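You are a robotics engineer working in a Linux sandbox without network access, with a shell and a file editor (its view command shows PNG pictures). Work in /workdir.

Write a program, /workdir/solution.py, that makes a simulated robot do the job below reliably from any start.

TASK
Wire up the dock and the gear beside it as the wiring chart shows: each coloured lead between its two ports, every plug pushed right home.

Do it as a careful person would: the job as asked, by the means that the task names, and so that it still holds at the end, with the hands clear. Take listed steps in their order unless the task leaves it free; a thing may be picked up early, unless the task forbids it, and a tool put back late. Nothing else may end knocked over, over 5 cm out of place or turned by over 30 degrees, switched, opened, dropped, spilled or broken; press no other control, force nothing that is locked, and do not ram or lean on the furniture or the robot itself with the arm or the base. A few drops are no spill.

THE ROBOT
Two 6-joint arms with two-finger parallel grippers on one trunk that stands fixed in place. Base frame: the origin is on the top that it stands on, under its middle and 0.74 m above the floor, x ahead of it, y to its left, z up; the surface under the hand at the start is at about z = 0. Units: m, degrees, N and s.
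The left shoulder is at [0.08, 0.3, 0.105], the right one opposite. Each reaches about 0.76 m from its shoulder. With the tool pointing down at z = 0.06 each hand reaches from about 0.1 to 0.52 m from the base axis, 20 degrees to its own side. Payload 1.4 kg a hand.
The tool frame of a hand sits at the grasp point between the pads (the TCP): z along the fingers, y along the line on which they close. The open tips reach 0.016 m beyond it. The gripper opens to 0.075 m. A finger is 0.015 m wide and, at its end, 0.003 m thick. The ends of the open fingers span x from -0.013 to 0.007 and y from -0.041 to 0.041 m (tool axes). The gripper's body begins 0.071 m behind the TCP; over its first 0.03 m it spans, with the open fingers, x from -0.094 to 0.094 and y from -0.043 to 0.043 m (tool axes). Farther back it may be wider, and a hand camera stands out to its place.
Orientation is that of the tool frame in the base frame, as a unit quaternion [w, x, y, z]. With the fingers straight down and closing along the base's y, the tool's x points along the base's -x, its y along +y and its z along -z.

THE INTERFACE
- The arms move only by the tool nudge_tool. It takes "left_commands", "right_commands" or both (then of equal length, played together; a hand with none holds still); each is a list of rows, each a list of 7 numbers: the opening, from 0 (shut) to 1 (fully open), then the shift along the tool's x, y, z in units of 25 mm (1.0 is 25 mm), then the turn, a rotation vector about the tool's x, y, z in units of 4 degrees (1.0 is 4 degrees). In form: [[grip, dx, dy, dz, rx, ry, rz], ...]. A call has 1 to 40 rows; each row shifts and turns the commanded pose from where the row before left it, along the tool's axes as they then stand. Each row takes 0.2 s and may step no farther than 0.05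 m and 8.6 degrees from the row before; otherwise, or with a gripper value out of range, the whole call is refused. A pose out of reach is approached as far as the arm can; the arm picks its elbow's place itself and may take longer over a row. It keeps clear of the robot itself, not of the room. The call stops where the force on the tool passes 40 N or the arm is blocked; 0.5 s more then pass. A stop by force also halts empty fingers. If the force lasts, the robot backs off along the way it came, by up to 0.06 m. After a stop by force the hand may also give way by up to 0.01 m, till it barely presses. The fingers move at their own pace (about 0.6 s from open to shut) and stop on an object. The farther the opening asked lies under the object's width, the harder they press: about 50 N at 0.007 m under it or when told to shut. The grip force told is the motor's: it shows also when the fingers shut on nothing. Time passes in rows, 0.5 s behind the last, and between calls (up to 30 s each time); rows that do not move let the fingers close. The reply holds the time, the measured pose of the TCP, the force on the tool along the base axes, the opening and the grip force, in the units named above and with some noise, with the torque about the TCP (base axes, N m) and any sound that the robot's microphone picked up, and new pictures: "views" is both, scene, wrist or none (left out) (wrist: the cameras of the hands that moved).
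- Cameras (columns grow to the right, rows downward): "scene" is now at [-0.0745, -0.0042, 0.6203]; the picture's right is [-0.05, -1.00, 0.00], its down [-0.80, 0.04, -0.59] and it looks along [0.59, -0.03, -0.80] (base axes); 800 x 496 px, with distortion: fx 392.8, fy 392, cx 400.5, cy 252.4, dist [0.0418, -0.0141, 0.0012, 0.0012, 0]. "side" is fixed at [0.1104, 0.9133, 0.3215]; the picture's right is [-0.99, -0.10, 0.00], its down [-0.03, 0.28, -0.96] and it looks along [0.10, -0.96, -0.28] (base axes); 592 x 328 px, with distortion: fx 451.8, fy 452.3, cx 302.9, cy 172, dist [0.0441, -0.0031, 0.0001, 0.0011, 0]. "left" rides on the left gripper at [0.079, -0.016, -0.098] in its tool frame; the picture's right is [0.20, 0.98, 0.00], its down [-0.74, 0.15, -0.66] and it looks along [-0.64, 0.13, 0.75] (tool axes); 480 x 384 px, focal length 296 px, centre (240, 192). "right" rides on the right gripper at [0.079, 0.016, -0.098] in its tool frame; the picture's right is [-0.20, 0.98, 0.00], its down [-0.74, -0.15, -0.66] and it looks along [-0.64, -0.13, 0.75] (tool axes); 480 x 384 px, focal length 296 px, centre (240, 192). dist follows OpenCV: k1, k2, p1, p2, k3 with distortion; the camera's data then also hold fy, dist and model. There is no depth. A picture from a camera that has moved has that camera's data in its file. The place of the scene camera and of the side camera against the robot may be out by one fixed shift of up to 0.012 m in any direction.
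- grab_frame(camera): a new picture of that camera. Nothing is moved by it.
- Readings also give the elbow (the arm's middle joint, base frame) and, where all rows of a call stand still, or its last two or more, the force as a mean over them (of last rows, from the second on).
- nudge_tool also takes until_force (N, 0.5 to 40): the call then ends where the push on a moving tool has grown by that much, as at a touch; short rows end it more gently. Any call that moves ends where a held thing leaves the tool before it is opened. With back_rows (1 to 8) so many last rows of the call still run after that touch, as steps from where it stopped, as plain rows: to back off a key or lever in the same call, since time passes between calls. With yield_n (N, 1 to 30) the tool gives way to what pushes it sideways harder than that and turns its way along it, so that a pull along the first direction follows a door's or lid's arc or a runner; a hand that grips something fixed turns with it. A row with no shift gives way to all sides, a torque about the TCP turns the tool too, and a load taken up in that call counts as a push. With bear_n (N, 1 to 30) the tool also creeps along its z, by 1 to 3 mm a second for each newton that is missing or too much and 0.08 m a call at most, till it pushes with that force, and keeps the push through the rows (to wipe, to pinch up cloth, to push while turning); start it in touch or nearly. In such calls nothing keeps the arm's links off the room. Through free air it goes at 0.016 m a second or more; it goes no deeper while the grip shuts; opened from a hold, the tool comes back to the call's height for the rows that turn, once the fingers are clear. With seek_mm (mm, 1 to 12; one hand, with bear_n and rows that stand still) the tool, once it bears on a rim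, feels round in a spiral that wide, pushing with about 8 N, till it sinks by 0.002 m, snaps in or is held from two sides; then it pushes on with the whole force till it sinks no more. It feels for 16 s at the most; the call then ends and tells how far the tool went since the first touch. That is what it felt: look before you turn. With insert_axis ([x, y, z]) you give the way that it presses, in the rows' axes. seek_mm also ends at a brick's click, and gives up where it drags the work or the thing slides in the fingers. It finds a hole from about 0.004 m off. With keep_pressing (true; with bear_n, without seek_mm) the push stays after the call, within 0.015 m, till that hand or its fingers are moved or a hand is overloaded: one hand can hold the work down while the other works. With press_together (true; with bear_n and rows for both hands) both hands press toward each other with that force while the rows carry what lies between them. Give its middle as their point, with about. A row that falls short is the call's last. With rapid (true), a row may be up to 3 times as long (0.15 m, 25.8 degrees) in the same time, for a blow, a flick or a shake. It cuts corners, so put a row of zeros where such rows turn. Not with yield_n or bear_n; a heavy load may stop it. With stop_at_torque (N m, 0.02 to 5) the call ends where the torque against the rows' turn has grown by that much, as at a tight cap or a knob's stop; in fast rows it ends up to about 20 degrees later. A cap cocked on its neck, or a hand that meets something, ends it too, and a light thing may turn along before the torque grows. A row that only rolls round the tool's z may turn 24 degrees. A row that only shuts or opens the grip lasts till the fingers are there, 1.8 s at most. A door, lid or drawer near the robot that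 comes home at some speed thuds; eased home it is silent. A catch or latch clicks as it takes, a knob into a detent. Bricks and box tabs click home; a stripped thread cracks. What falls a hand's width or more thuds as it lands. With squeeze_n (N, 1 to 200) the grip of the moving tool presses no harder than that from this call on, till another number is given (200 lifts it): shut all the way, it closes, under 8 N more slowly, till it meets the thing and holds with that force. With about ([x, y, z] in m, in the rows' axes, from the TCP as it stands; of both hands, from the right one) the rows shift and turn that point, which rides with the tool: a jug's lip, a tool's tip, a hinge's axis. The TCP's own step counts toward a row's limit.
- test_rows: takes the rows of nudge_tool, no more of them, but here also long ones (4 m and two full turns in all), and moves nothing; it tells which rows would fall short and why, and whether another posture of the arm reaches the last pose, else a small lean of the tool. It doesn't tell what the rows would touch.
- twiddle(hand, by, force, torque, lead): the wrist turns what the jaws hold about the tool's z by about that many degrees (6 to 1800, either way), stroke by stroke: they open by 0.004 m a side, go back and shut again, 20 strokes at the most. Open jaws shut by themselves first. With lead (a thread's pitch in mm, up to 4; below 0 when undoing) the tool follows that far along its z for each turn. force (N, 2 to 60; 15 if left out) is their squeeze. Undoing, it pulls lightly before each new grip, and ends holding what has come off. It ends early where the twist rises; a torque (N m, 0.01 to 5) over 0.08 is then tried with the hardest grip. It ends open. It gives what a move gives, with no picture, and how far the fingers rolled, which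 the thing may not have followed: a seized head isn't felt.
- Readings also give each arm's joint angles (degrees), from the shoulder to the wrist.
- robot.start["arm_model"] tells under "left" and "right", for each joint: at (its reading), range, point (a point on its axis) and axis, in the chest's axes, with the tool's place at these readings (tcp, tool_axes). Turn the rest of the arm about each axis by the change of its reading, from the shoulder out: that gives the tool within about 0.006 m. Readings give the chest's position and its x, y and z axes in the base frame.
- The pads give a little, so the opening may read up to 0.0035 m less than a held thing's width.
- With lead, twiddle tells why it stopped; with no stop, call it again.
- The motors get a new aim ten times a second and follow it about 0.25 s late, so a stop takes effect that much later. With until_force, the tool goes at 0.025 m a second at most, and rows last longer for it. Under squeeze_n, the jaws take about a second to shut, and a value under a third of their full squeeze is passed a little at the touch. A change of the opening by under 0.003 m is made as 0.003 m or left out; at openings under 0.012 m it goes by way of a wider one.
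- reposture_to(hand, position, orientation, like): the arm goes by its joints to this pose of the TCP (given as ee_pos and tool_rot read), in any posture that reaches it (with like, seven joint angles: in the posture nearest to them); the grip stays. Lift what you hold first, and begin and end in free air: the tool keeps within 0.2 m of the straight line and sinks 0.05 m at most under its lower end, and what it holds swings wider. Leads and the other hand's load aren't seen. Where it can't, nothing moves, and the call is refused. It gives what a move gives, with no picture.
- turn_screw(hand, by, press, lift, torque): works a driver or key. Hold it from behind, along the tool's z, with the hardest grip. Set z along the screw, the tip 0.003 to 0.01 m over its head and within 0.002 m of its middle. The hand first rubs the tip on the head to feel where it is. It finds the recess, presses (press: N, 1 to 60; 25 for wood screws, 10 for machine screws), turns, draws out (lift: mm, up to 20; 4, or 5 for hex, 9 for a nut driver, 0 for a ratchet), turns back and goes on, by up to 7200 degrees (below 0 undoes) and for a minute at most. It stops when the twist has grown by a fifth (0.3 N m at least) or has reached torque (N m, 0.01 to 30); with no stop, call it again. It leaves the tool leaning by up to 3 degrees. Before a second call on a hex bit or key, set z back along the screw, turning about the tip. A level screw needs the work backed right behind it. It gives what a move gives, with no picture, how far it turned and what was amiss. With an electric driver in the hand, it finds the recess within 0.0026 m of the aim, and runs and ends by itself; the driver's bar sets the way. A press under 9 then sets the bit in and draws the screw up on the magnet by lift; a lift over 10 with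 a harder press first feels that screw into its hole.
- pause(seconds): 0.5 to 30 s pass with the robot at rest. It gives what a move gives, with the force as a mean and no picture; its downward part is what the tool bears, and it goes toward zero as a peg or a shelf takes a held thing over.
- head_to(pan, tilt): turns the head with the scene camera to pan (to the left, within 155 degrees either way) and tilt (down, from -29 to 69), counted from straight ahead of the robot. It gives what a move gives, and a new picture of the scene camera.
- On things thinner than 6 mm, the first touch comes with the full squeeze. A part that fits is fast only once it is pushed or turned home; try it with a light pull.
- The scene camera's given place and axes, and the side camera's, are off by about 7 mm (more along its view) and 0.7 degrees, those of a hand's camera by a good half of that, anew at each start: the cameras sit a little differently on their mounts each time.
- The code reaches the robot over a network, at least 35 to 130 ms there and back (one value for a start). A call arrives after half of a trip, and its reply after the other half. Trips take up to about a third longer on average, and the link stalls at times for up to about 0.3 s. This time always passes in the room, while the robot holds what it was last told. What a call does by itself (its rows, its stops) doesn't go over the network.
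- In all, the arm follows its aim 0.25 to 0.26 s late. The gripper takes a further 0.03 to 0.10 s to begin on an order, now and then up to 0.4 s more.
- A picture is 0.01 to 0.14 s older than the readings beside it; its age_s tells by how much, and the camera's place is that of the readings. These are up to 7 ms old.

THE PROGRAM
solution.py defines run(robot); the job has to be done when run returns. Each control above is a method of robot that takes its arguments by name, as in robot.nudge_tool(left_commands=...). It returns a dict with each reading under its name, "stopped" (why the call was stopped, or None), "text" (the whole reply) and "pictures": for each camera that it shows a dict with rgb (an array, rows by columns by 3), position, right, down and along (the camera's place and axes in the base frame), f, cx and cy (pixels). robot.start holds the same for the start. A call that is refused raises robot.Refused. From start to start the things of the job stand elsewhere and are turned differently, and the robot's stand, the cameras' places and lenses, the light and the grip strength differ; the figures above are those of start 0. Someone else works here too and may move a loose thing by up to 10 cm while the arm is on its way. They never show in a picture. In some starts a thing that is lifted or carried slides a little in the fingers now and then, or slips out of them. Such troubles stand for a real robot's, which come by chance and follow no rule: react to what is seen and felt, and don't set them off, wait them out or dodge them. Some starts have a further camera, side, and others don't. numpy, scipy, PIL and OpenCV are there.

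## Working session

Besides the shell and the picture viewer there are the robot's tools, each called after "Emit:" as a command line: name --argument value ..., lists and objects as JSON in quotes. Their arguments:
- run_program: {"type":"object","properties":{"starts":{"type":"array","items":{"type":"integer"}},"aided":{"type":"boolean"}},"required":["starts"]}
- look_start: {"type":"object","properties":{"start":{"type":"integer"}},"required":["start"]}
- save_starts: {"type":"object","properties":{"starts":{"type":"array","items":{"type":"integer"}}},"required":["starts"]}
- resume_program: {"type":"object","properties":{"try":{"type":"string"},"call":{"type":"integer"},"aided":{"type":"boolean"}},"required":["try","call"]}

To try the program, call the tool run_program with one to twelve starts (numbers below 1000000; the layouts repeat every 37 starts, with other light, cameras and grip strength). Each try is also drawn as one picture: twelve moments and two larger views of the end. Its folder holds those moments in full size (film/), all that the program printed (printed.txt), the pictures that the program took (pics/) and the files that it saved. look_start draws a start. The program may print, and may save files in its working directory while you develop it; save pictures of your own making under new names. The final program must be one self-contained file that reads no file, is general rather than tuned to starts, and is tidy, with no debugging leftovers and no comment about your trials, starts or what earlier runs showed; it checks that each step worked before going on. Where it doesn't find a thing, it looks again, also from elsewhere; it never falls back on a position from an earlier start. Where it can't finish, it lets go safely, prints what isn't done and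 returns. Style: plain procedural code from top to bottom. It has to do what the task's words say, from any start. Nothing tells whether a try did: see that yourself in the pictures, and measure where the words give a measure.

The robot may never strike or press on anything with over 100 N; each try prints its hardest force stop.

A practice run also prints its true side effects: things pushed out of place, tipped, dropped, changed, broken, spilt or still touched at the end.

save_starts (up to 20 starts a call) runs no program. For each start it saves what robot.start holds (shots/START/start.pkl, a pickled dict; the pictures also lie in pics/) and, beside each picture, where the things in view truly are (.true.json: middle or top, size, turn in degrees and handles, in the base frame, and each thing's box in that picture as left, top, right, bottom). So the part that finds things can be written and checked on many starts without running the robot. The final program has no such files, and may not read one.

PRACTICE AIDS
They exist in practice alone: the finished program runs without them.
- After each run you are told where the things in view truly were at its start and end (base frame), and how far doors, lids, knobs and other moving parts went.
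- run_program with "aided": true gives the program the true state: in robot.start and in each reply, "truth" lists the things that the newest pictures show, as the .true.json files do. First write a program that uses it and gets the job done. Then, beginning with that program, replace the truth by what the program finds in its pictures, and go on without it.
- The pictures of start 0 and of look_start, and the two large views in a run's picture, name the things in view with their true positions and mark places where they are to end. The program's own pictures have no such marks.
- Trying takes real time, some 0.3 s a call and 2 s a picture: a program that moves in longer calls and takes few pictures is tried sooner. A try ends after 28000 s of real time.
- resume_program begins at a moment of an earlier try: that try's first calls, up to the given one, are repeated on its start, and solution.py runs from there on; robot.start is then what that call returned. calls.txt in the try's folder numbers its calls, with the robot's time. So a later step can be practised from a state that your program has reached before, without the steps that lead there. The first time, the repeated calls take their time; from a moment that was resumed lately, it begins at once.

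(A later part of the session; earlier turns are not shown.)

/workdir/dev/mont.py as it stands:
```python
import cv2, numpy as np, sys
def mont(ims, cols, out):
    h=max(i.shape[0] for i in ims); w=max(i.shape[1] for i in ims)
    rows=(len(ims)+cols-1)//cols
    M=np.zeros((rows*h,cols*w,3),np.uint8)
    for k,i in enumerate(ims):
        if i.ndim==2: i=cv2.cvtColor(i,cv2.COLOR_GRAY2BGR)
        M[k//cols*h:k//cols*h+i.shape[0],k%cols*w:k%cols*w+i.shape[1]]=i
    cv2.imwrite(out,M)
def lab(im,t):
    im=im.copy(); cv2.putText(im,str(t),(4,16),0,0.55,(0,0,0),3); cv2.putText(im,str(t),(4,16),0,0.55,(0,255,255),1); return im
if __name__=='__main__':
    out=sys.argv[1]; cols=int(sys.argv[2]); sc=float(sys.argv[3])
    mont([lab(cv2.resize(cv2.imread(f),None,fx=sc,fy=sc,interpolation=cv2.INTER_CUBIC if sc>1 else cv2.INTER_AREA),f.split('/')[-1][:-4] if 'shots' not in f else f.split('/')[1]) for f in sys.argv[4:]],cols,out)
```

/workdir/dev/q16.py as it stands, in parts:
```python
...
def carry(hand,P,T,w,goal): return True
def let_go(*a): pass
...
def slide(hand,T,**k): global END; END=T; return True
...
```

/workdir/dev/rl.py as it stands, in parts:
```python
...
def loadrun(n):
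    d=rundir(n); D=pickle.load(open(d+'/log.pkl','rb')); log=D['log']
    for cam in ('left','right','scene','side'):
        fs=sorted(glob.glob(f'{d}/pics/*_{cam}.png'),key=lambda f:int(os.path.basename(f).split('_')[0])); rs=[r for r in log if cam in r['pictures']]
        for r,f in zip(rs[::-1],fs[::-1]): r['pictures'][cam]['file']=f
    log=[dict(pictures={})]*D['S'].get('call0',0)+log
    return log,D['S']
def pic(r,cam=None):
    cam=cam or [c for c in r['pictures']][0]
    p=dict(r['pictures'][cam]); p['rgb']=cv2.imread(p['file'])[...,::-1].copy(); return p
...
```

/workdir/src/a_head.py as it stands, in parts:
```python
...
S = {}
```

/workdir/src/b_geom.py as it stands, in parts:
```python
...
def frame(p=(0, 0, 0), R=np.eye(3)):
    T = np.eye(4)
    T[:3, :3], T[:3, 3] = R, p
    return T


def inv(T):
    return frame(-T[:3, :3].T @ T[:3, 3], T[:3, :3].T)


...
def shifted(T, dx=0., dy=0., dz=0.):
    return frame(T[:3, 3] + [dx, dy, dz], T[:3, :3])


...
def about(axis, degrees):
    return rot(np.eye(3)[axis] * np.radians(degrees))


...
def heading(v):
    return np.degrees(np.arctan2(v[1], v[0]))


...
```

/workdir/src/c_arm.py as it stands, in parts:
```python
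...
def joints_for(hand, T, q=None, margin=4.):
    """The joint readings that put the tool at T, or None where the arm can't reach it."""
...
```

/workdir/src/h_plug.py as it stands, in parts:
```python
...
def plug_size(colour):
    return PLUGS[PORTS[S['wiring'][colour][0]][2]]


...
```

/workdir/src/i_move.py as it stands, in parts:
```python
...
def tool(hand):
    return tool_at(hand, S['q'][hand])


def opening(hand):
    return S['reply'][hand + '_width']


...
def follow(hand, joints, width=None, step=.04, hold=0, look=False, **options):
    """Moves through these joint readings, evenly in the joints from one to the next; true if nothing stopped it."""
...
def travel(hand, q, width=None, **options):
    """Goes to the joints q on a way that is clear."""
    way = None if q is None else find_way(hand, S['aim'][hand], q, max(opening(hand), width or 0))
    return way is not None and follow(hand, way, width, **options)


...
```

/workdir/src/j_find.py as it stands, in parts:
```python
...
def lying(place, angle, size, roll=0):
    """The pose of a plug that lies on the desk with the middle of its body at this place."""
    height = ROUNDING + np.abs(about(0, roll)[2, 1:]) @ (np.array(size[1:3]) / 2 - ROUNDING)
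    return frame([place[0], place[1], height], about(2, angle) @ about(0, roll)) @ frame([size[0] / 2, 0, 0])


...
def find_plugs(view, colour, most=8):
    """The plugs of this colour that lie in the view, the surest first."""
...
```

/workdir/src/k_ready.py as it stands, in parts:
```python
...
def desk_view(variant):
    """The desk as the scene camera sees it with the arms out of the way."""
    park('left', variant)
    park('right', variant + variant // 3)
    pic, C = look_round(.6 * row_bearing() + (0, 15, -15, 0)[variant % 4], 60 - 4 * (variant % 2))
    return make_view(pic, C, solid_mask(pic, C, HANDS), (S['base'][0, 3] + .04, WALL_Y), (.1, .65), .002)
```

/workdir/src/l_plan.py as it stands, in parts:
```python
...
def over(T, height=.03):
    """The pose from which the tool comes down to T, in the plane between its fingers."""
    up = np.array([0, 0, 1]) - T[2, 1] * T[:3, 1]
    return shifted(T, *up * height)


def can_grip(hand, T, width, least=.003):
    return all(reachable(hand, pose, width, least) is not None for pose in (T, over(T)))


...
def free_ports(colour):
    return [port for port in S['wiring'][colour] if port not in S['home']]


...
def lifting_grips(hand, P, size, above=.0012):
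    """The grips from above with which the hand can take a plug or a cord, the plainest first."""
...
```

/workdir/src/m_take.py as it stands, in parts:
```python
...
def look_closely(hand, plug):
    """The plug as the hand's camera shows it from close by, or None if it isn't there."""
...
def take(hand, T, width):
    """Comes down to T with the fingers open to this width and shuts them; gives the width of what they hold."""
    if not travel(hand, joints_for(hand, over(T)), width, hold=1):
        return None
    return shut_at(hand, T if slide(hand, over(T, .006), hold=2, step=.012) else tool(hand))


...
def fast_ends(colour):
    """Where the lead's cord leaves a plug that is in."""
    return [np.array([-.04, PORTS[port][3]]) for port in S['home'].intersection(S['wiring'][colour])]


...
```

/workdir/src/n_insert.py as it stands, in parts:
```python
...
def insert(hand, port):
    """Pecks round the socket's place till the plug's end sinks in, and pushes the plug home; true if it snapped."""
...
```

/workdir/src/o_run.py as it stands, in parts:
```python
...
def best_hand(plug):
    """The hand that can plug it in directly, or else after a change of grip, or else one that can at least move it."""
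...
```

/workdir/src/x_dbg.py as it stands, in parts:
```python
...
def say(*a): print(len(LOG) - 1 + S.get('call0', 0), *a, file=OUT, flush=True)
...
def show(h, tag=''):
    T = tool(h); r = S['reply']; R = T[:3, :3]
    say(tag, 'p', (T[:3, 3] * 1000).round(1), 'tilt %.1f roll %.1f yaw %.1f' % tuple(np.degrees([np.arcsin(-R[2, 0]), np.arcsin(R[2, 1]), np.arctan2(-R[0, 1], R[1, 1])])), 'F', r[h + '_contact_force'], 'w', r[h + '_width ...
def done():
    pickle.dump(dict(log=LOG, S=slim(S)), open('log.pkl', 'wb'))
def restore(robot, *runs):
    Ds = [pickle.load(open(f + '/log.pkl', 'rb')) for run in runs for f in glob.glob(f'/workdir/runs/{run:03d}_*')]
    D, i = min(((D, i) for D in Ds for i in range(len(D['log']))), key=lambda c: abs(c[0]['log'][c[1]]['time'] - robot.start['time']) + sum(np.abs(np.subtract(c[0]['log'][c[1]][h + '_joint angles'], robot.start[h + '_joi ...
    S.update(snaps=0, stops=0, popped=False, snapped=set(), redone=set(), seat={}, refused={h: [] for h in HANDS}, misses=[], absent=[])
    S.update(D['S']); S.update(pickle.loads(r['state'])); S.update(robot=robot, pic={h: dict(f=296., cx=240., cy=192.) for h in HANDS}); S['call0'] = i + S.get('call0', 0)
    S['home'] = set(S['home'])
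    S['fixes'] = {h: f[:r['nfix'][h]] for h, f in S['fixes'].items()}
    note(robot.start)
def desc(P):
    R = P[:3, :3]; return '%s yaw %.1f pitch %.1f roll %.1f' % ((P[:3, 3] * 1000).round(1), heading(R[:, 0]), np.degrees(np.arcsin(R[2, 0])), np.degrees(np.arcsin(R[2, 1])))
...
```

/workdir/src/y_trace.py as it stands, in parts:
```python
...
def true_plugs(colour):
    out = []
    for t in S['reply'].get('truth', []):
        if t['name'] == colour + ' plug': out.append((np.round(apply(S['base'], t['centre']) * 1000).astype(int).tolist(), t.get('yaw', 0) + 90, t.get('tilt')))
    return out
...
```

View /workdir/v/a.png

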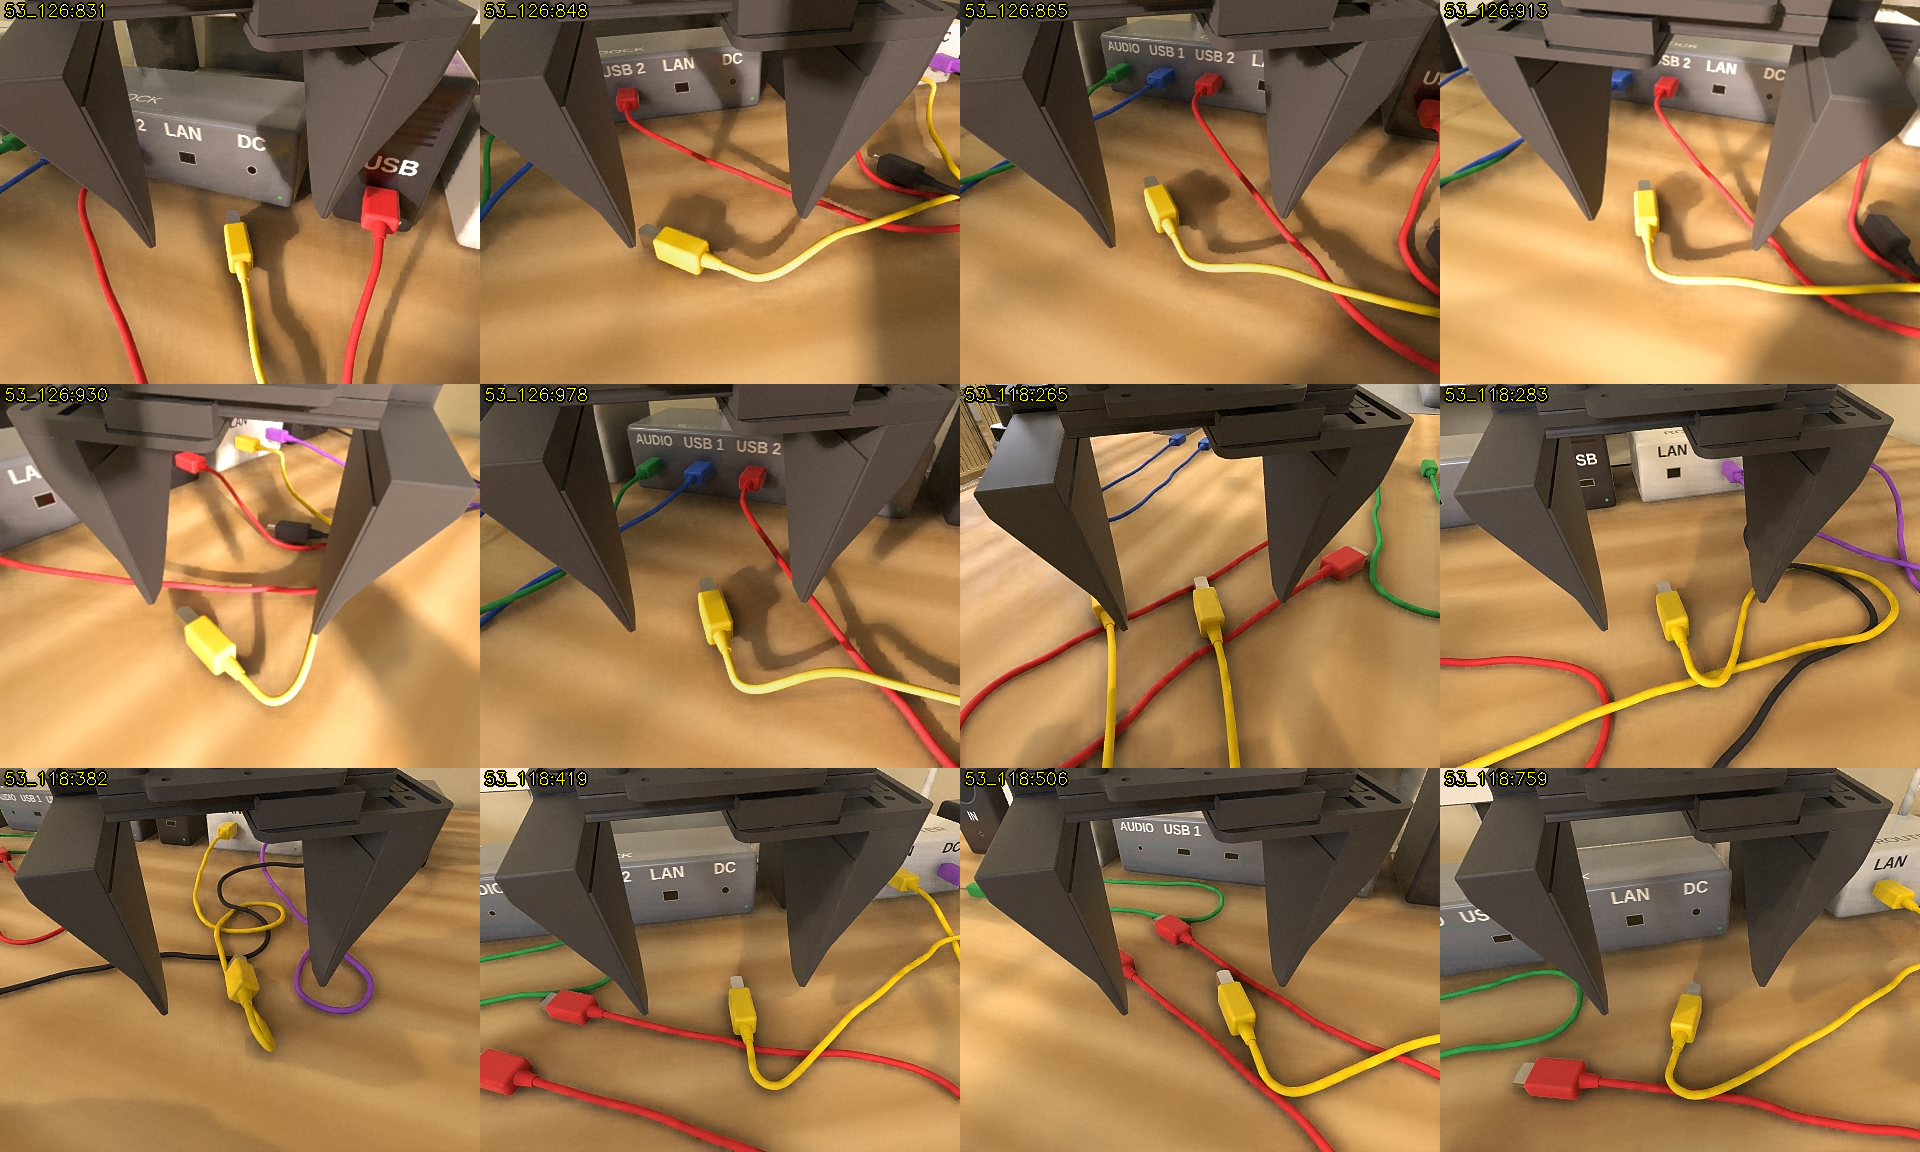

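```bash
cd /workdir; cat src/t7.py src/x_dbg.py src/y_trace.py; cat dev/callno.py; python3 dev/callno.py 53_126:830; python3 dev/callno.py 53_111:907; cat src/f_room.py src/h_plug.py
```

```text
def run(robot):
    restore(robot, 49)
    try:
        wire_all(12)
        for hand in HANDS: park(hand)
        print(sorted(S['home']))
    finally: done()


import pickle, glob, time, sys
np.set_printoptions(precision=4, suppress=True, linewidth=170)
LOG = []
OUT = open('dbg.txt', 'w')
def say(*a): print(len(LOG) - 1 + S.get('call0', 0), *a, file=OUT, flush=True)
def slim(o):
    if isinstance(o, dict): return {k: slim(v) for k, v in o.items() if k not in ('rgb', 'maps', 'view', 'robot', 'reply', 'pic', 'hidden')}
    if isinstance(o, (list, tuple)): return type(o)(slim(v) for v in o)
    return o
_note = note
def note(reply):
    r = dict(reply); r['pictures'] = slim(reply['pictures'])
    r['state'] = pickle.dumps(slim({k: v for k, v in S.items() if k not in ('told', 'fixes')})); r['nfix'] = {h: len(f) for h, f in S['fixes'].items()}; r['aim'] = dict(S.get('aim', {})); LOG.append(r)
    for l in reply['text'].split('\n'):
        k = l.split(':')[0]
        if not (l == 'heard: snap' or k.startswith(('left_', 'right_', 'chest', 'head', 'time', 'picture')) or 'joints allow' in k or 'so far' in k): say('   >>', l[:300])
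    return _note(reply)
def show(h, tag=''):
    T = tool(h); r = S['reply']; R = T[:3, :3]
    say(tag, 'p', (T[:3, 3] * 1000).round(1), 'tilt %.1f roll %.1f yaw %.1f' % tuple(np.degrees([np.arcsin(-R[2, 0]), np.arcsin(R[2, 1]), np.arctan2(-R[0, 1], R[1, 1])])), 'F', r[h + '_contact_force'], 'w', r[h + '_width'], r[h + '_gripper_force'])
def done():
    pickle.dump(dict(log=LOG, S=slim(S)), open('log.pkl', 'wb'))
def restore(robot, *runs):
    Ds = [pickle.load(open(f + '/log.pkl', 'rb')) for run in runs for f in glob.glob(f'/workdir/runs/{run:03d}_*')]
    D, i = min(((D, i) for D in Ds for i in range(len(D['log']))), key=lambda c: abs(c[0]['log'][c[1]]['time'] - robot.start['time']) + sum(np.abs(np.subtract(c[0]['log'][c[1]][h + '_joint angles'], robot.start[h + '_joint angles'])).sum() for h in HANDS)); r = D['log'][i]
    S.update(snaps=0, stops=0, popped=False, snapped=set(), redone=set(), seat={}, refused={h: [] for h in HANDS}, misses=[], absent=[])
    S.update(D['S']); S.update(pickle.loads(r['state'])); S.update(robot=robot, pic={h: dict(f=296., cx=240., cy=192.) for h in HANDS}); S['call0'] = i + S.get('call0', 0)
    S['home'] = set(S['home'])
    S['fixes'] = {h: f[:r['nfix'][h]] for h, f in S['fixes'].items()}
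    note(robot.start)
def desc(P):
    R = P[:3, :3]; return '%s yaw %.1f pitch %.1f roll %.1f' % ((P[:3, 3] * 1000).round(1), heading(R[:, 0]), np.degrees(np.arcsin(R[2, 0])), np.degrees(np.arcsin(R[2, 1])))
def tr(name='plug'):
    return [(t['centre'], t.get('yaw'), t.get('tilt')) for t in S['reply'].get('truth', []) if name in t['name']]
def _fmt(v):
    if isinstance(v, np.ndarray) and v.shape == (4, 4): return desc(v)
    if isinstance(v, dict) and 'P' in v: return '%s %s sure %.2f' % (v.get('colour'), desc(v['P']), v.get('sure', -1))
    if isinstance(v, dict): return 'dict'
    if isinstance(v, float): return '%.4f' % v
    if isinstance(v, list): return 'list%d' % len(v)
    return str(v)[:60]
def _trace(name, after=None):
    f = globals()[name]
    def g(*a, **k):
        t0 = time.process_time(); r = f(*a, **k)
        say(name, *[_fmt(x) for x in a if not isinstance(x, (np.ndarray, dict, list))], '->', _fmt(r), after(r, *a, **k) if after else '', 't %.0f' % S['reply']['time'], 'cpu %.1f' % (time.process_time() - t0) if time.process_time() - t0 > 3 else '')
        return r
    globals()[name] = g
def true_plugs(colour):
    out = []
    for t in S['reply'].get('truth', []):
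        if t['name'] == colour + ' plug': out.append((np.round(apply(S['base'], t['centre']) * 1000).astype(int).tolist(), t.get('yaw', 0) + 90, t.get('tilt')))
    return out
_trace('rolled_pose'); _trace('get_ready'); _trace('choose_plug', lambda r, v: r and r['ports']); _trace('pass_on'); _trace('carry'); _trace('take_in_two_grips',lambda r,h,p,T,w,g,pl:desc(g)+' off %s'%(gap(pl['T'],tool(h))[:3]*1000).round(1)); _trace('put_away'); _trace('drag_cord'); _trace('plug_in'); _trace('push_anew'); _trace('look_at_port'); _trace('press_again'); _trace('search_desk'); _trace('follow_lead')
_trace('look_closely', lambda r, h, p: r and 'clutter %s%s' % (crowding(r), ''.join('x%d' % (c * 1000) for c in crossings(r)[::8])))
_trace('take', lambda r, h, T, w: 'off %s F %s' % ((gap(T, tool(h))[:3] * 1000).round(1), force(h).round(0)))
_trace('rear_rise', lambda r, h, c: 'tilt %.1f tcp in plug %s' % (np.degrees(np.arcsin(S['load'][h][2, 0])), (inv(S['load'][h])[:3, 3] * 1000).round(1)))
_follow = follow
TRACK = []
def follow(h, joints, *a, **k):
    r = _follow(h, joints, *a, **k)
    if TRACK: TRACK.append('%s%s' % ((tip_place(h, TRACK[0]) * 1000).round(1), '' if r else 'STOP'))
    return r
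_peck = peck
def peck(h, port, y, z, **k):
    TRACK[:] = [port]; r = _peck(h, port, y, z, **k); say('  peck %.1f %.1f' % (y * 1e3, z * 1e3), *TRACK[1:], force(h).round(0)); TRACK.clear(); return r
_ff = feel_front
def feel_front(h, port):
    TRACK[:] = [port]; r = _ff(h, port); say('  feel', *TRACK[1:], r); TRACK.clear(); return r
_ph = push_home
def push_home(h, port):
    TRACK[:] = [port]; r = _ph(h, port); say('  push', r, *TRACK[1:]); TRACK.clear(); return r
_cbs = correct_by_sight
def correct_by_sight(h):
    a = S['skew'] @ tool(h) @ S['load'][h]; r = _cbs(h); say('  sight', r, (gap(a, S['skew'] @ tool(h) @ S['load'][h])[:3] * 1000).round(1)); return r
import sys; sys.path.insert(0,'/workdir/dev')
from rl import *
import re
for a in sys.argv[1:]:
    run,i=a.split(':'); log=loadrun(run)[0]; t=log[int(i)]['time']
    d=glob.glob('/workdir/runs/%03d_start%s'%(int(run.split('_')[0]),run.split('_')[1]))[0]
    L=open(d+'/calls.txt').read().split('\n')
    print(a,t,[l[:90] for l in L if re.search(r'\b%.1f\b'%t,l)][:3])
53_126:830 1239.5 ['883 1239.5 s head_to']
53_111:907 1446.0 ['942 1446.0 s head_to']


# ---------------------------------------------------------------- keeping clear of things

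WALL_Y = -.65
BOXES = np.array([[0, right, -1, depth, left, height] for left, right, height, depth, _ in DEVICES.values()] + [
    [.05, -.36, -1, .09, -.23, .17],  # the router's aerials
    [.09, -.29, -1, 1, .19, .25], [.15, -.29, -1, 1, .19, .6],  # the chart on its stand
    [.24, -2, -1, 1, 2, 2], [-2, -2, -1, 2, WALL_Y, 2]])
FINGER = np.array([  # three cross-sections of a finger from its tip up, in tool axes, y from its pad outward
    [[6.7, 0, 16], [6.7, 2.9, 16], [-5.5, 0, 16], [-5.5, 2.5, 16]],
    [[6.7, .9, -11], [6.7, 7.8, -11], [-28.6, .9, -10], [-28.6, 4, -10]],
    [[6.7, 3.3, -51], [6.7, 24.3, -51], [-82, 3.3, -41.5], [-82, 15, -41.5]]]) / 1000
FINGER_POINTS = np.r_[np.linspace(FINGER[0], FINGER[1], 5).reshape(-1, 3), np.linspace(FINGER[1], FINGER[2], 8)[1:].reshape(-1, 3),
                      [[-.094, 0, -.043], [-.094, .02, -.043], [-.094, .02, -.06], [-.045, .033, -.052], [.007, .033, -.052]]]
PALM = np.array([[x, y, -.073, .012] for x in (-.082, -.043, -.004) for y in (-.036, 0, .036)] + [[-.043, 0, z, .038] for z in (-.105, -.14, -.175)])


def arm_balls(hand, q, width, loaded=True):
    """Points on the fingers, then balls that cover a held plug, the rest of the hand and the arm down to its shoulder."""
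    T, axes, points = forward(S['arm'][hand], q)
    lens, fingers = S['mount'][hand], FINGER_POINTS + [0, width / 2, 0]
    cube = lens[:3, 3] - .012 * lens[:3, 2]
    rise = np.cross(points[3] - points[2], axes[2]) * .23
    load = apply(S['load'][hand], [[.008, 0, 0], [-.006, 0, 0]]) if loaded and hand in S['load'] else np.zeros((0, 3))
    centres = np.r_[apply(T, np.r_[fingers, fingers * [1, -1, 1], load, [cube, cube * [.5, .5, 1] - [0, 0, .008]], PALM[:, :3]]),
                    [points[4] + .028 * axes[4], points[3]], np.linspace(points[3], points[2] + rise, 5)[1:], np.linspace(points[2], points[1], 4)]
    return centres, np.r_[np.zeros(2 * len(fingers)), [.007] * len(load), .014, .008, PALM[:, 3], [.055] * 2, [.06] * 8]


def fixed_balls():
    """Balls that cover the head's pole and both arms' feet."""
    left, right = (moved(S['base'], S['cal'][hand][:6]) for hand in HANDS)
    pole = apply((left + right) / 2, np.linspace([0, 0, .03], [-.11, 0, .58], 9))
    feet = [apply(base, [.06, y, z]) for base, y in ((left, .3), (right, -.3)) for z in (.03, .1)]
    return np.r_[pole, feet], np.r_[[.065] * 2, [.04] * 7, [.055] * 4]


def robot_balls(hand):
    """Balls that cover the other arm and the robot's fixed parts."""
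    other = HANDS[hand == 'left']
    (centres, radii), (fixed, sizes) = arm_balls(other, S['q'][other], .075), fixed_balls()
    keep = (radii > 0) | (np.arange(len(radii)) % 5 == 0)
    return np.r_[centres[keep], fixed], np.r_[radii[keep] + .02, sizes + np.r_[np.zeros(9), 0, .025, 0, .025]]


def clearance(hand, q, width, floor=0., others=None, loaded=True):
    """How far the arm is from the devices, the room, the plugs that are in, the rest of the robot, and the given floor."""
    centres, radii = arm_balls(hand, q, width, loaded)
    plugged = [[-.055, PORTS[n][3] - .009, -1, 0, PORTS[n][3] + .009, .038] for n in S['home']]
    boxes = np.r_[BOXES, np.reshape(plugged, (-1, 6))]
    out = np.maximum(boxes[:, :3] - centres[:, None], centres[:, None] - boxes[:, 3:])
    room = (np.linalg.norm(np.maximum(out, 0), axis=2) + np.minimum(out.max(2), 0)).min(1)
    room = np.minimum(room, np.minimum(centres[:, 2] - floor, centres[:, 0] - S['base'][0, 3] + .21))
    balls, sizes = robot_balls(hand) if others is None else others
    body = (cdist(centres[:-4], np.r_[balls, centres[-3:]]) - np.r_[sizes, radii[-3:] - .025]).min(1)
    return min((room - radii).min(), (body - radii[:-4])[:-2].min())


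def way_clearance(hand, a, b, width, floor, least):
    """True if the arm keeps the least clearance on its way from the joints a to b."""
    others, count = robot_balls(hand), int(np.abs(b - a) @ [.5, .5, .4, .2, .2, .1] / .015) + 2
    shares = sorted(np.linspace(0, 1, count)[1:], key=lambda s: s * 4.7 % 1)
    return all(clearance(hand, a + (b - a) * s, width, floor, others) > least for s in shares)


def find_way(hand, a, b, width):
    """Joint readings that lead from a to b with the fingers above the leads, or None."""
    floor = .012
    least = min(.012, clearance(hand, a, width, floor) - .002, clearance(hand, b, width, floor) - .002)

    def raised(q, back, up):
        return joints_for(hand, shifted(tool_at(hand, q), -back, 0, up), q, 0)

    def ways():
        yield [b]
        lifts = ((0, .03), (.04, .02), (.04, .06), (0, .1), (.08, .12))
        for lift in lifts:
            yield [raised((a + b) / 2, *lift), b]
            yield [raised(a, *lift), raised(b, *lift), b]
            yield [raised(a, *lift), raised((a + b) / 2, lift[0] * 2, lift[1] * 1.5), raised(b, *lift), b]
        for share in () if hand in S['load'] else (.5, .2, .8, 0, 1):
            for lean in (0, -20, 15):
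                middle = np.r_[a[0] + (b[0] - a[0]) * share, np.radians([lean, 95 - .75 * lean, 80, 90, 0])]
                yield [middle, b]
                for lift in lifts[1:4]:
                    yield [raised(a, *lift), middle, raised(b, *lift), b]
    for way in ways():
        if all(q is not None for q in way) and all(way_clearance(hand, p, q, width, floor, least) for p, q in zip([a] + way, way)):
            return way
    return None


# ---------------------------------------------------------------- plugs in pictures
# A plug's frame lies in the middle of its body's front: x toward the tip, y across its width.

PLUGS = {  # the body's length, width and height, and the length of the tip
    'audio': (.028, .012, .012, .014), 'usb': (.028, .018, .012, .009), 'lan': (.028, .016, .014, .013), 'dc': (.028, .013, .013, .010)}
COLOURS = ('green', 'blue', 'red', 'yellow', 'black', 'purple')
INKS = np.array([[52, 31, 48], [57, 48, 29], [26, 57, 59], [6, 11, 46], [65, 66, 69], [36, 51, 28]])  # what each takes of red, green and blue
WOOD = np.array([171., 135, 82])
ROUNDING, RELIEF = .002, (.010, .0048, .003)
GLOBE = np.array([rot(v)[2] for v in np.random.default_rng(0).normal(size=(80, 3)) * 2])
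RING = np.array([[0, np.cos(a), np.sin(a)] for a in np.arange(10) * np.pi / 5])


def plug_size(colour):
    return PLUGS[PORTS[S['wiring'][colour][0]][2]]


def colour_maps(pic):
    """For each lead's colour, how surely each pixel shows it, from 0 to 1. The desk's wood sets the white balance."""
    if 'maps' not in pic:
        rgb = pic['rgb'].astype(np.float32)
        r, g, b = rgb[::4, ::4].reshape(-1, 3).T
        wood = (r > g) & (g > b) & (r - b > .3 * r) & (r - b < .68 * r) & (g > .6 * r) & (r > 70) & (r < 250)
        desk = np.median(np.c_[r, g, b][wood], 0) if wood.sum() > 200 else WOOD
        r, g, b = np.moveaxis(rgb * np.float32(np.clip(WOOD / desk * desk[1] / WOOD[1], .85, 1.2)), 2, 0)
        top = np.maximum(np.maximum(r, g), b) + 12
        glare = np.clip((rgb[..., :2].min(2) - 235) / 80, 0, 1)
        tints = {'green': ((g - np.maximum(r, b)) / top, .14, .3), 'blue': (np.minimum(b - r, 3 * (g - r) + 10) / top - (b <= g), .16, .36),
                 'red': ((r - g - abs(g - b)) / top, .27, .45), 'yellow': ((np.minimum(r, g) - b) / top + glare, .45, .24),
                 'purple': ((np.minimum(r, b) - g) / top, .1, .26)}
        maps = pic['maps'] = {colour: np.clip((tint - half) / span + .5, 0, 1) for colour, (tint, half, span) in tints.items()}
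        if 'dist' in pic:  # from afar, blue and the wood's orange cancel out at a lead's edges
            maps['blue'] = np.clip(2.2 * cv2.GaussianBlur(maps['blue'], (0, 0), .8), 0, 1)
        warmth = 2 * r - b
        shade = np.percentile(warmth[::4, ::4].ravel()[wood], 12) if wood.sum() > 200 else 150
        around = cv2.morphologyEx(cv2.blur(warmth, (3, 3)), cv2.MORPH_CLOSE, np.ones((17, 17) if 'dist' in pic else (51, 51)))
        limit = .44 * shade + .22 * np.maximum(around, shade)
        dark = (1 - np.maximum(warmth, g) / limit) / .7
        if 'dist' not in pic:  # from close by, a shadow is as brown as the wood and a black lead is not
            brown = cv2.GaussianBlur((r - b) / top, (0, 0), .6)
            dark = np.minimum(dark, (.86 - brown / (np.median(brown[::4, ::4].ravel()[wood]) if wood.sum() > 200 else .5)) / .3)
            dark = cv2.morphologyEx(dark, cv2.MORPH_OPEN, np.ones((3, 3)))
        maps['black'] = np.clip(dark + .5, 0, 1) * (1 - np.max(list(maps.values()), 0))
    return pic['maps']


def hull_distance(points, pixels):
    """Distance of each pixel from the convex hull of the points, below zero inside."""
    P = points[cv2.convexHull(np.float32(points), returnPoints=False).ravel()]
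    edge = np.roll(P, -1, 0) - P
    length = np.hypot(*edge.T) + 1e-9
    ex, ey = edge.T / length
    dx, dy = pixels[:, :1] - P[:, 0], pixels[:, 1:] - P[:, 1]
    out, along = (dx * ey - dy * ex).max(1), dx * ex + dy * ey
    return np.where(out > 0, np.sqrt(((dx * ey - dy * ex) ** 2 + (along - np.clip(along, 0, length)) ** 2).min(1)), out)


def plug_distances(pic, C, P, size, pixels):
    """Distance of each pixel from the plug's body and from its strain relief, and the pixels to a metre there."""
    length, width, height = size[:3]
    scale = pic['f'] / max((apply(P, [-length / 2, 0, 0]) - C[:3, 3]) @ C[:3, 2], .03)
    core = CORNERS * (np.array([length, width, height]) / 2 - ROUNDING) - [length / 2, 0, 0]
    cone = np.r_[RING * RELIEF[1] - [length, 0, 0], RING * RELIEF[2] - [length + RELIEF[0], 0, 0]]
    seen = project(pic, C, apply(P, np.r_[core, cone]))
    return hull_distance(seen[:8], pixels) - ROUNDING * scale, hull_distance(seen[8:], pixels), scale


def fit_plug(pic, C, colour, P0, spread, hidden=None):
    """Fits the plug's outline to the picture, from P0 and with the given spread of its six freedoms along its level axes."""
    size, shown, free = plug_size(colour), colour_maps(pic)[colour], np.flatnonzero(spread)
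    x, level = np.zeros(len(free)), frame(P0[:3, 3], about(2, heading(P0[:, 0])))

    def pose(x):
        return level @ moved(inv(level) @ P0, np.eye(6)[:, free] @ x)
    for band in (.005, .002):
        P = pose(x)
        box = project(pic, C, apply(P, CORNERS * [.028, .016, .014] - [.018, 0, 0]))
        (u0, v0), (u1, v1) = np.int32(np.clip([box.min(0), box.max(0)], 0, np.array(shown.shape[::-1]) - 1))
        stride = 2 if (u1 - u0) * (v1 - v0) * band > 15 else 1
        pixels = np.mgrid[u0:u1 + 1:stride, v0:v1 + 1:stride].reshape(2, -1).T
        body, relief, scale = plug_distances(pic, C, P, size, pixels)
        cord = project(pic, C, apply(P, np.r_[RING * .004 - [size[0] + RELIEF[0], 0, 0], RING * .008 - [size[0] + .026, 0, 0]]))
        near = abs(np.minimum(body, relief)) < band * scale + 1
        use = near & (hull_distance(cord, pixels) > 0)
        if hidden is not None:
            use &= ~hidden[pixels[:, 1], pixels[:, 0]]
        if use.sum() < 20:
            return None
        pixels, seen, soft = pixels[use], shown[pixels[use, 1], pixels[use, 0]], max(.6, band * scale / 8)

        def misses(x):
            body, relief, _ = plug_distances(pic, C, pose(x), size, pixels)
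            return np.r_[(.5 - .5 * np.tanh((np.minimum(body, relief) + .4) / soft / 2) - seen) * stride, x / np.array(spread)[free]]
        fit = least_squares(misses, x, x_scale=np.array([.001] * 3 + [.03] * 3)[free], xtol=1e-3, ftol=1e-3, max_nfev=12)
        x = fit.x
    return dict(P=pose(x), miss=np.abs(fit.fun[:len(seen)]).mean() / stride, share=use.sum() / near.sum())


def finger_mask(hand, near_only=False):
    """The pixels of the hand's newest picture that its fingers cover."""
    pic, C = S['pic'][hand], S['mount'][hand]
    pieces = [p for p in finger_pieces(S['reply'][hand + '_width']) if not near_only or p[:, 1].sum() * C[1, 3] > 0]
    mask = outline_mask(pic['rgb'].shape, [project(pic, C, p) for p in pieces]) > .2
    mask[255:] = True
    return cv2.dilate(np.uint8(mask), np.ones((3, 3))) > 0
```

```bash
cd /workdir; cat > src/t8.py <<'E'
def probe(hand, plug):
    plug = look_closely(hand, plug) or plug
    size = plug_size(plug['colour'])
    T, width = next(lifting_grips(hand, plug['P'], size))
    held = take(hand, T, width)
    say('PROBE', desc(plug['P']), held, true_plugs(plug['colour']))
    return plug, T, width, held


def run(robot):
    restore(robot, 53)
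    try:
        view = desk_view(0)
        plug = [p for p in find_plugs(view, 'yellow')][0]
        plug['ports'] = free_ports('yellow')
        hand = best_hand(plug)
        size = plug_size('yellow')
        for angle in (62, -62, 75, -75, 62, -62):
            plug, T, width, held = probe(hand, plug)
            if held > .0143:
                let_go(hand, width)
                plug, T, width, held = probe(hand, plug)
                let_go(hand, width)
                break
            P = plug['P']
            S['load'][hand] = inv(T) @ P
            slide(hand, over(T, .03))
            found = None
            for up in (.003, .008, .014, .02, .03):
                for yaw in (0, 20, -20, 40, -40, 60, -60, 80, -80):
                    goal = lying((-.16, -.06), yaw, size) @ frame([0, 0, up], about(0, angle))
                    there = goal @ inv(P) @ T
                    if not found and can_grip(hand, there, .024, .001):
                        found = goal, there, up, yaw
            say('TIP', angle, found and found[2:])
            if found:
                travel(hand, joints_for(hand, shifted(found[1], dz=.02)))
                slide(hand, found[1], hold=1, look=True); show(hand)
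                follow(hand, [], .024, hold=3, look=True)
                S['load'].pop(hand)
                slide(hand, tool(hand) @ frame([0, 0, -.03]), look=True)
                plug = dict(plug, P=lying((-.16, -.06), found[3], size))
            else:
                slide(hand, T); let_go(hand, width)
    finally: done()
E
./mk t8.py; grep -n "def desk_view" -A14 src/k_ready.py
```

```text
119:def desk_view(variant):
120-    """The desk as the scene camera sees it with the arms out of the way."""
121-    park('left', variant)
122-    park('right', variant + variant // 3)
123-    pic, C = look_round(.6 * row_bearing() + (0, 15, -15, 0)[variant % 4], 60 - 4 * (variant % 2))
124-    return make_view(pic, C, solid_mask(pic, C, HANDS), (S['base'][0, 3] + .04, WALL_Y), (.1, .65), .002)
```

Emit:
resume_program --try "runs/053_start126" --call 883 --aided true

```text
start 126: the program ran to its end; ended at 1350 s after 65 calls; force stops 0; side effects: none; picture: runs/054_start126/film.png
truly, at the start (base frame, m): green lead middle [0.439, 0.176, 0.024]; green plug middle [0.376, 0.295, 0.006], turned 32.0 degrees; green plug middle [0.425, 0.316, 0.006], turned 32.0 degrees; blue lead middle [0.372, 0.245, 0.003]; blue plug middle [0.341, 0.389, 0.006], turned 2.0 degrees; blue plug middle [0.393, 0.383, 0.006], turned 2.0 degrees; red lead middle [0.316, -0.158, 0.003]; red plug middle [0.366, -0.021, 0.006], turned -30.0 degrees; red plug middle [0.407, -0.054, 0.006], turned -30.0 degrees; yellow lead middle [0.194, -0.185, 0.004]; yellow plug middle [0.208, -0.039, 0.007], turned -15.0 degrees; yellow plug middle [0.256, -0.06, 0.007], turned -15.0 degrees; black lead middle [0.173, -0.333, 0.003]; black plug middle [0.163, -0.187, 0.007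], turned -6.0 degrees; black plug middle [0.213, -0.2, 0.007], turned -6.0 degrees; purple lead middle [0.357, -0.377, 0.003]
truly, at the end (base frame, m): green lead middle [0.329, 0.208, 0.013]; green plug middle [0.458, 0.345, 0.03], turned -90.0 degrees; green plug middle [0.457, 0.115, 0.03], turned -33.0 degrees; blue lead middle [0.321, 0.158, 0.014]; blue plug middle [0.455, 0.225, 0.03], turned -90.0 degrees; blue plug middle [0.455, 0.065, 0.03], turned -91.0 degrees; red lead middle [0.333, -0.103, 0.012]; red plug middle [0.455, 0.015, 0.03], turned -90.0 degrees; red plug middle [0.455, -0.167, 0.03], turned -90.0 degrees; yellow lead middle [0.326, -0.162, 0.014]; yellow plug middle [0.337, 0.002, 0.008], turned 156.0 degrees; yellow plug middle [0.457, -0.252, 0.03], turned -90.0 degrees; black lead middle [0.284, -0.331, 0.009]; black plug middle [0.331, -0.167, 0.008], turned -84.0 degrees; black plug middle [0.456, -0.396, 0.03], turned -90.0 degrees; purple lead middle [0.319, -0.372, 0.012]
```

```bash
cd /workdir; grep -E "PROBE|TIP| p \[" runs/054_start126/dbg.txt | cut -c1-250; rm -f v/a.png; python3 - <<'E'
import sys; sys.path.insert(0,'/workdir/dev')
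from rl import *
log=loadrun('54_126')[0]
ims=[lab(up(pic(r)),str(i)) for i,r in enumerate(log) if r['pictures'] and pic(r)['rgb'].shape[1]<500]
print(len(ims)); mont(ims[:16],4,'/workdir/v/a.png')
E
```

```text
836 PROBE [ -34.9 -101.7    7. ] yaw 27.1 pitch 0.0 roll 0.0 0.0131 [([-51, -106, 8], -8.0, 90), ([-14, -265, 30], 0.0, 89)]
837 TIP 62 (0.008, 0)
839  p [-163.4  -71.8   20.6] tilt 11.7 roll 61.2 yaw -0.5 F [0.0, 0.4, 2.7] w 0.0131 51.3
846 PROBE [-169.   -18.7    7. ] yaw 60.7 pitch 0.0 roll 0.0 0.0131 [([-180, -32, 9], 139.0, 93), ([-14, -265, 30], 0.0, 89)]
847 TIP -62 (0.008, 60)
849  p [-168.3  -53.6   18.2] tilt 2.4 roll -61.4 yaw 60.0 F [0.4, -0.4, 1.8] w 0.0131 51.1
857 PROBE [-123.6  -23.5    7. ] yaw 47.0 pitch 0.0 roll 0.0 0.0131 [([-137, -33, 8], 197.0, 90), ([-14, -265, 30], 0.0, 89)]
858 TIP 75 (0.02, 0)
860  p [-159.3  -71.3   26.5] tilt 1.5 roll 74.6 yaw 0.3 F [1.1, -0.2, 3.1] w 0.0131 51.1
868 PROBE [-149.2   14.5    7. ] yaw 46.7 pitch 0.0 roll 0.0 0.0131 [([-162, 2, 8], 238.0, 90), ([-14, -265, 30], 0.0, 89)]
869 TIP -75 (0.02, 60)
871  p [-169.9  -54.7   30.3] tilt 0.9 roll -74.2 yaw 61.5 F [1.0, -1.1, 2.0] w 0.0131 51.2
879 PROBE [-149.9   -0.8    7. ] yaw 55.2 pitch 0.0 roll 0.0 0.0131 [([-162, -13, 8], 250.0, 90), ([-14, -265, 30], 0.0, 89)]
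880 TIP 62 (0.008, 0)
882  p [-156.7  -71.    17.7] tilt 2.6 roll 61.4 yaw -0.0 F [0.1, 0.5, 3.0] w 0.0131 51.3
890 PROBE [-135.7   -4.3    7. ] yaw 39.2 pitch 0.0 roll 0.0 0.0131 [([-151, -13, 8], 49.0, 90), ([-14, -265, 30], 0.0, 89)]
891 TIP -62 (0.008, 60)
893  p [-168.2  -56.4   20.6] tilt 2.2 roll -61.3 yaw 60.3 F [-1.1, -2.4, 2.4] w 0.0131 51.0
28
```

View /workdir/v/a.png

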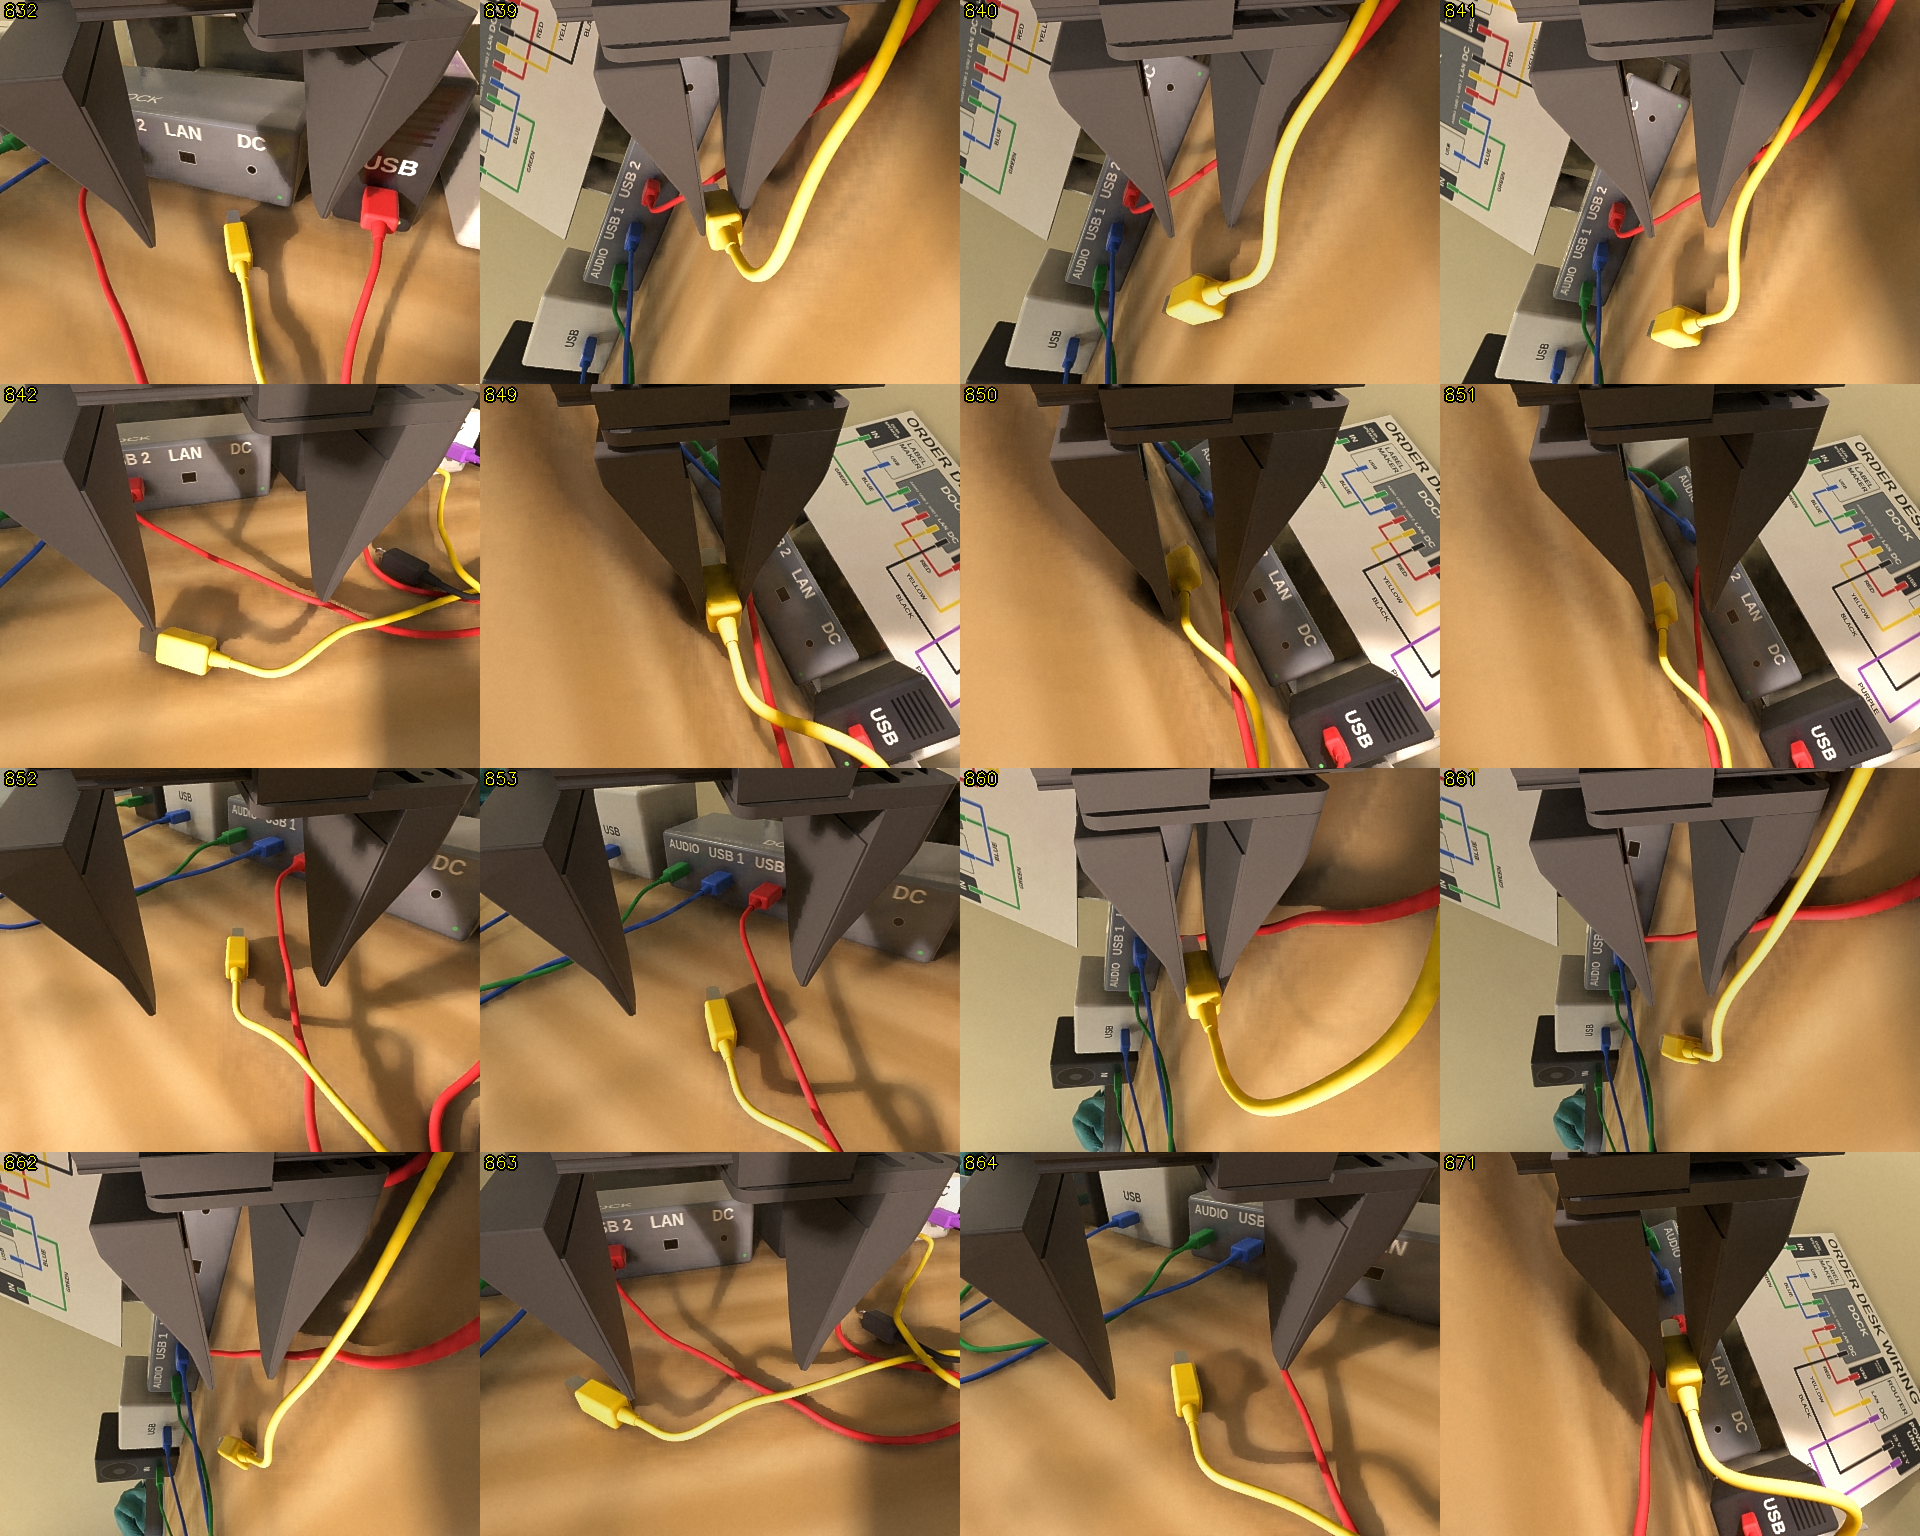

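```bash
cd /workdir; cat > src/t8.py <<'E'
def truth_pose(colour, size):
    for c, yaw, tilt in true_plugs(colour):
        if c[2] < 22: return c, tilt

def run(robot):
    restore(robot, 53)
    try:
        view = desk_view(0)
        plug = [p for p in find_plugs(view, 'yellow') if p['P'][0, 3] < -.02][0]
        plug['ports'] = free_ports('yellow')
        hand = 'right'
        size = plug_size('yellow')
        y0 = fast_ends('yellow')[0][1]
        for x, dy, yaw in ((-.12, .06, 0), (-.12, -.06, 0), (-.12, -.15, 0), (-.2, -.1, -60), (-.25, 0, -90), (-.25, 0, 0), (-.25, 0, 90), (-.2, .1, 60), (-.12, .15, 0), (-.12, .06, 0), (-.12, .06, -60), (-.12, .0, -90), (-.12, -.06, 0)):
            seen = look_closely(hand, plug)
            if not seen:
                c, tilt = truth_pose('yellow', size)
                say('LOST', c)
                seen = look_closely(hand, dict(plug, P=lying(np.array(c[:2]) / 1000, heading(plug['P'][:, 0]), size)))
            plug = seen
            say('PROBE', desc(plug['P']), truth_pose('yellow', size))
            P, goal = plug['P'], lying((x, y0 + dy), yaw, size)
            for T, width in islice(lifting_grips(hand, P, size), 12):
                if can_grip(hand, goal @ inv(P) @ T, width):
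                    r = carry(hand, P, T, width, goal)
                    say('TIP', x, dy, yaw, r, opening(hand))
                    let_go(hand, width)
                    plug = dict(plug, P=goal)
                    break
        plug = look_closely(hand, plug)
        say('PROBE', truth_pose('yellow', size))
    finally: done()
E
./mk t8.py; python3 dev/callno.py 53_118:566
```

```text
53_118:566 939.5 ['943 939.5 s head_to']
```

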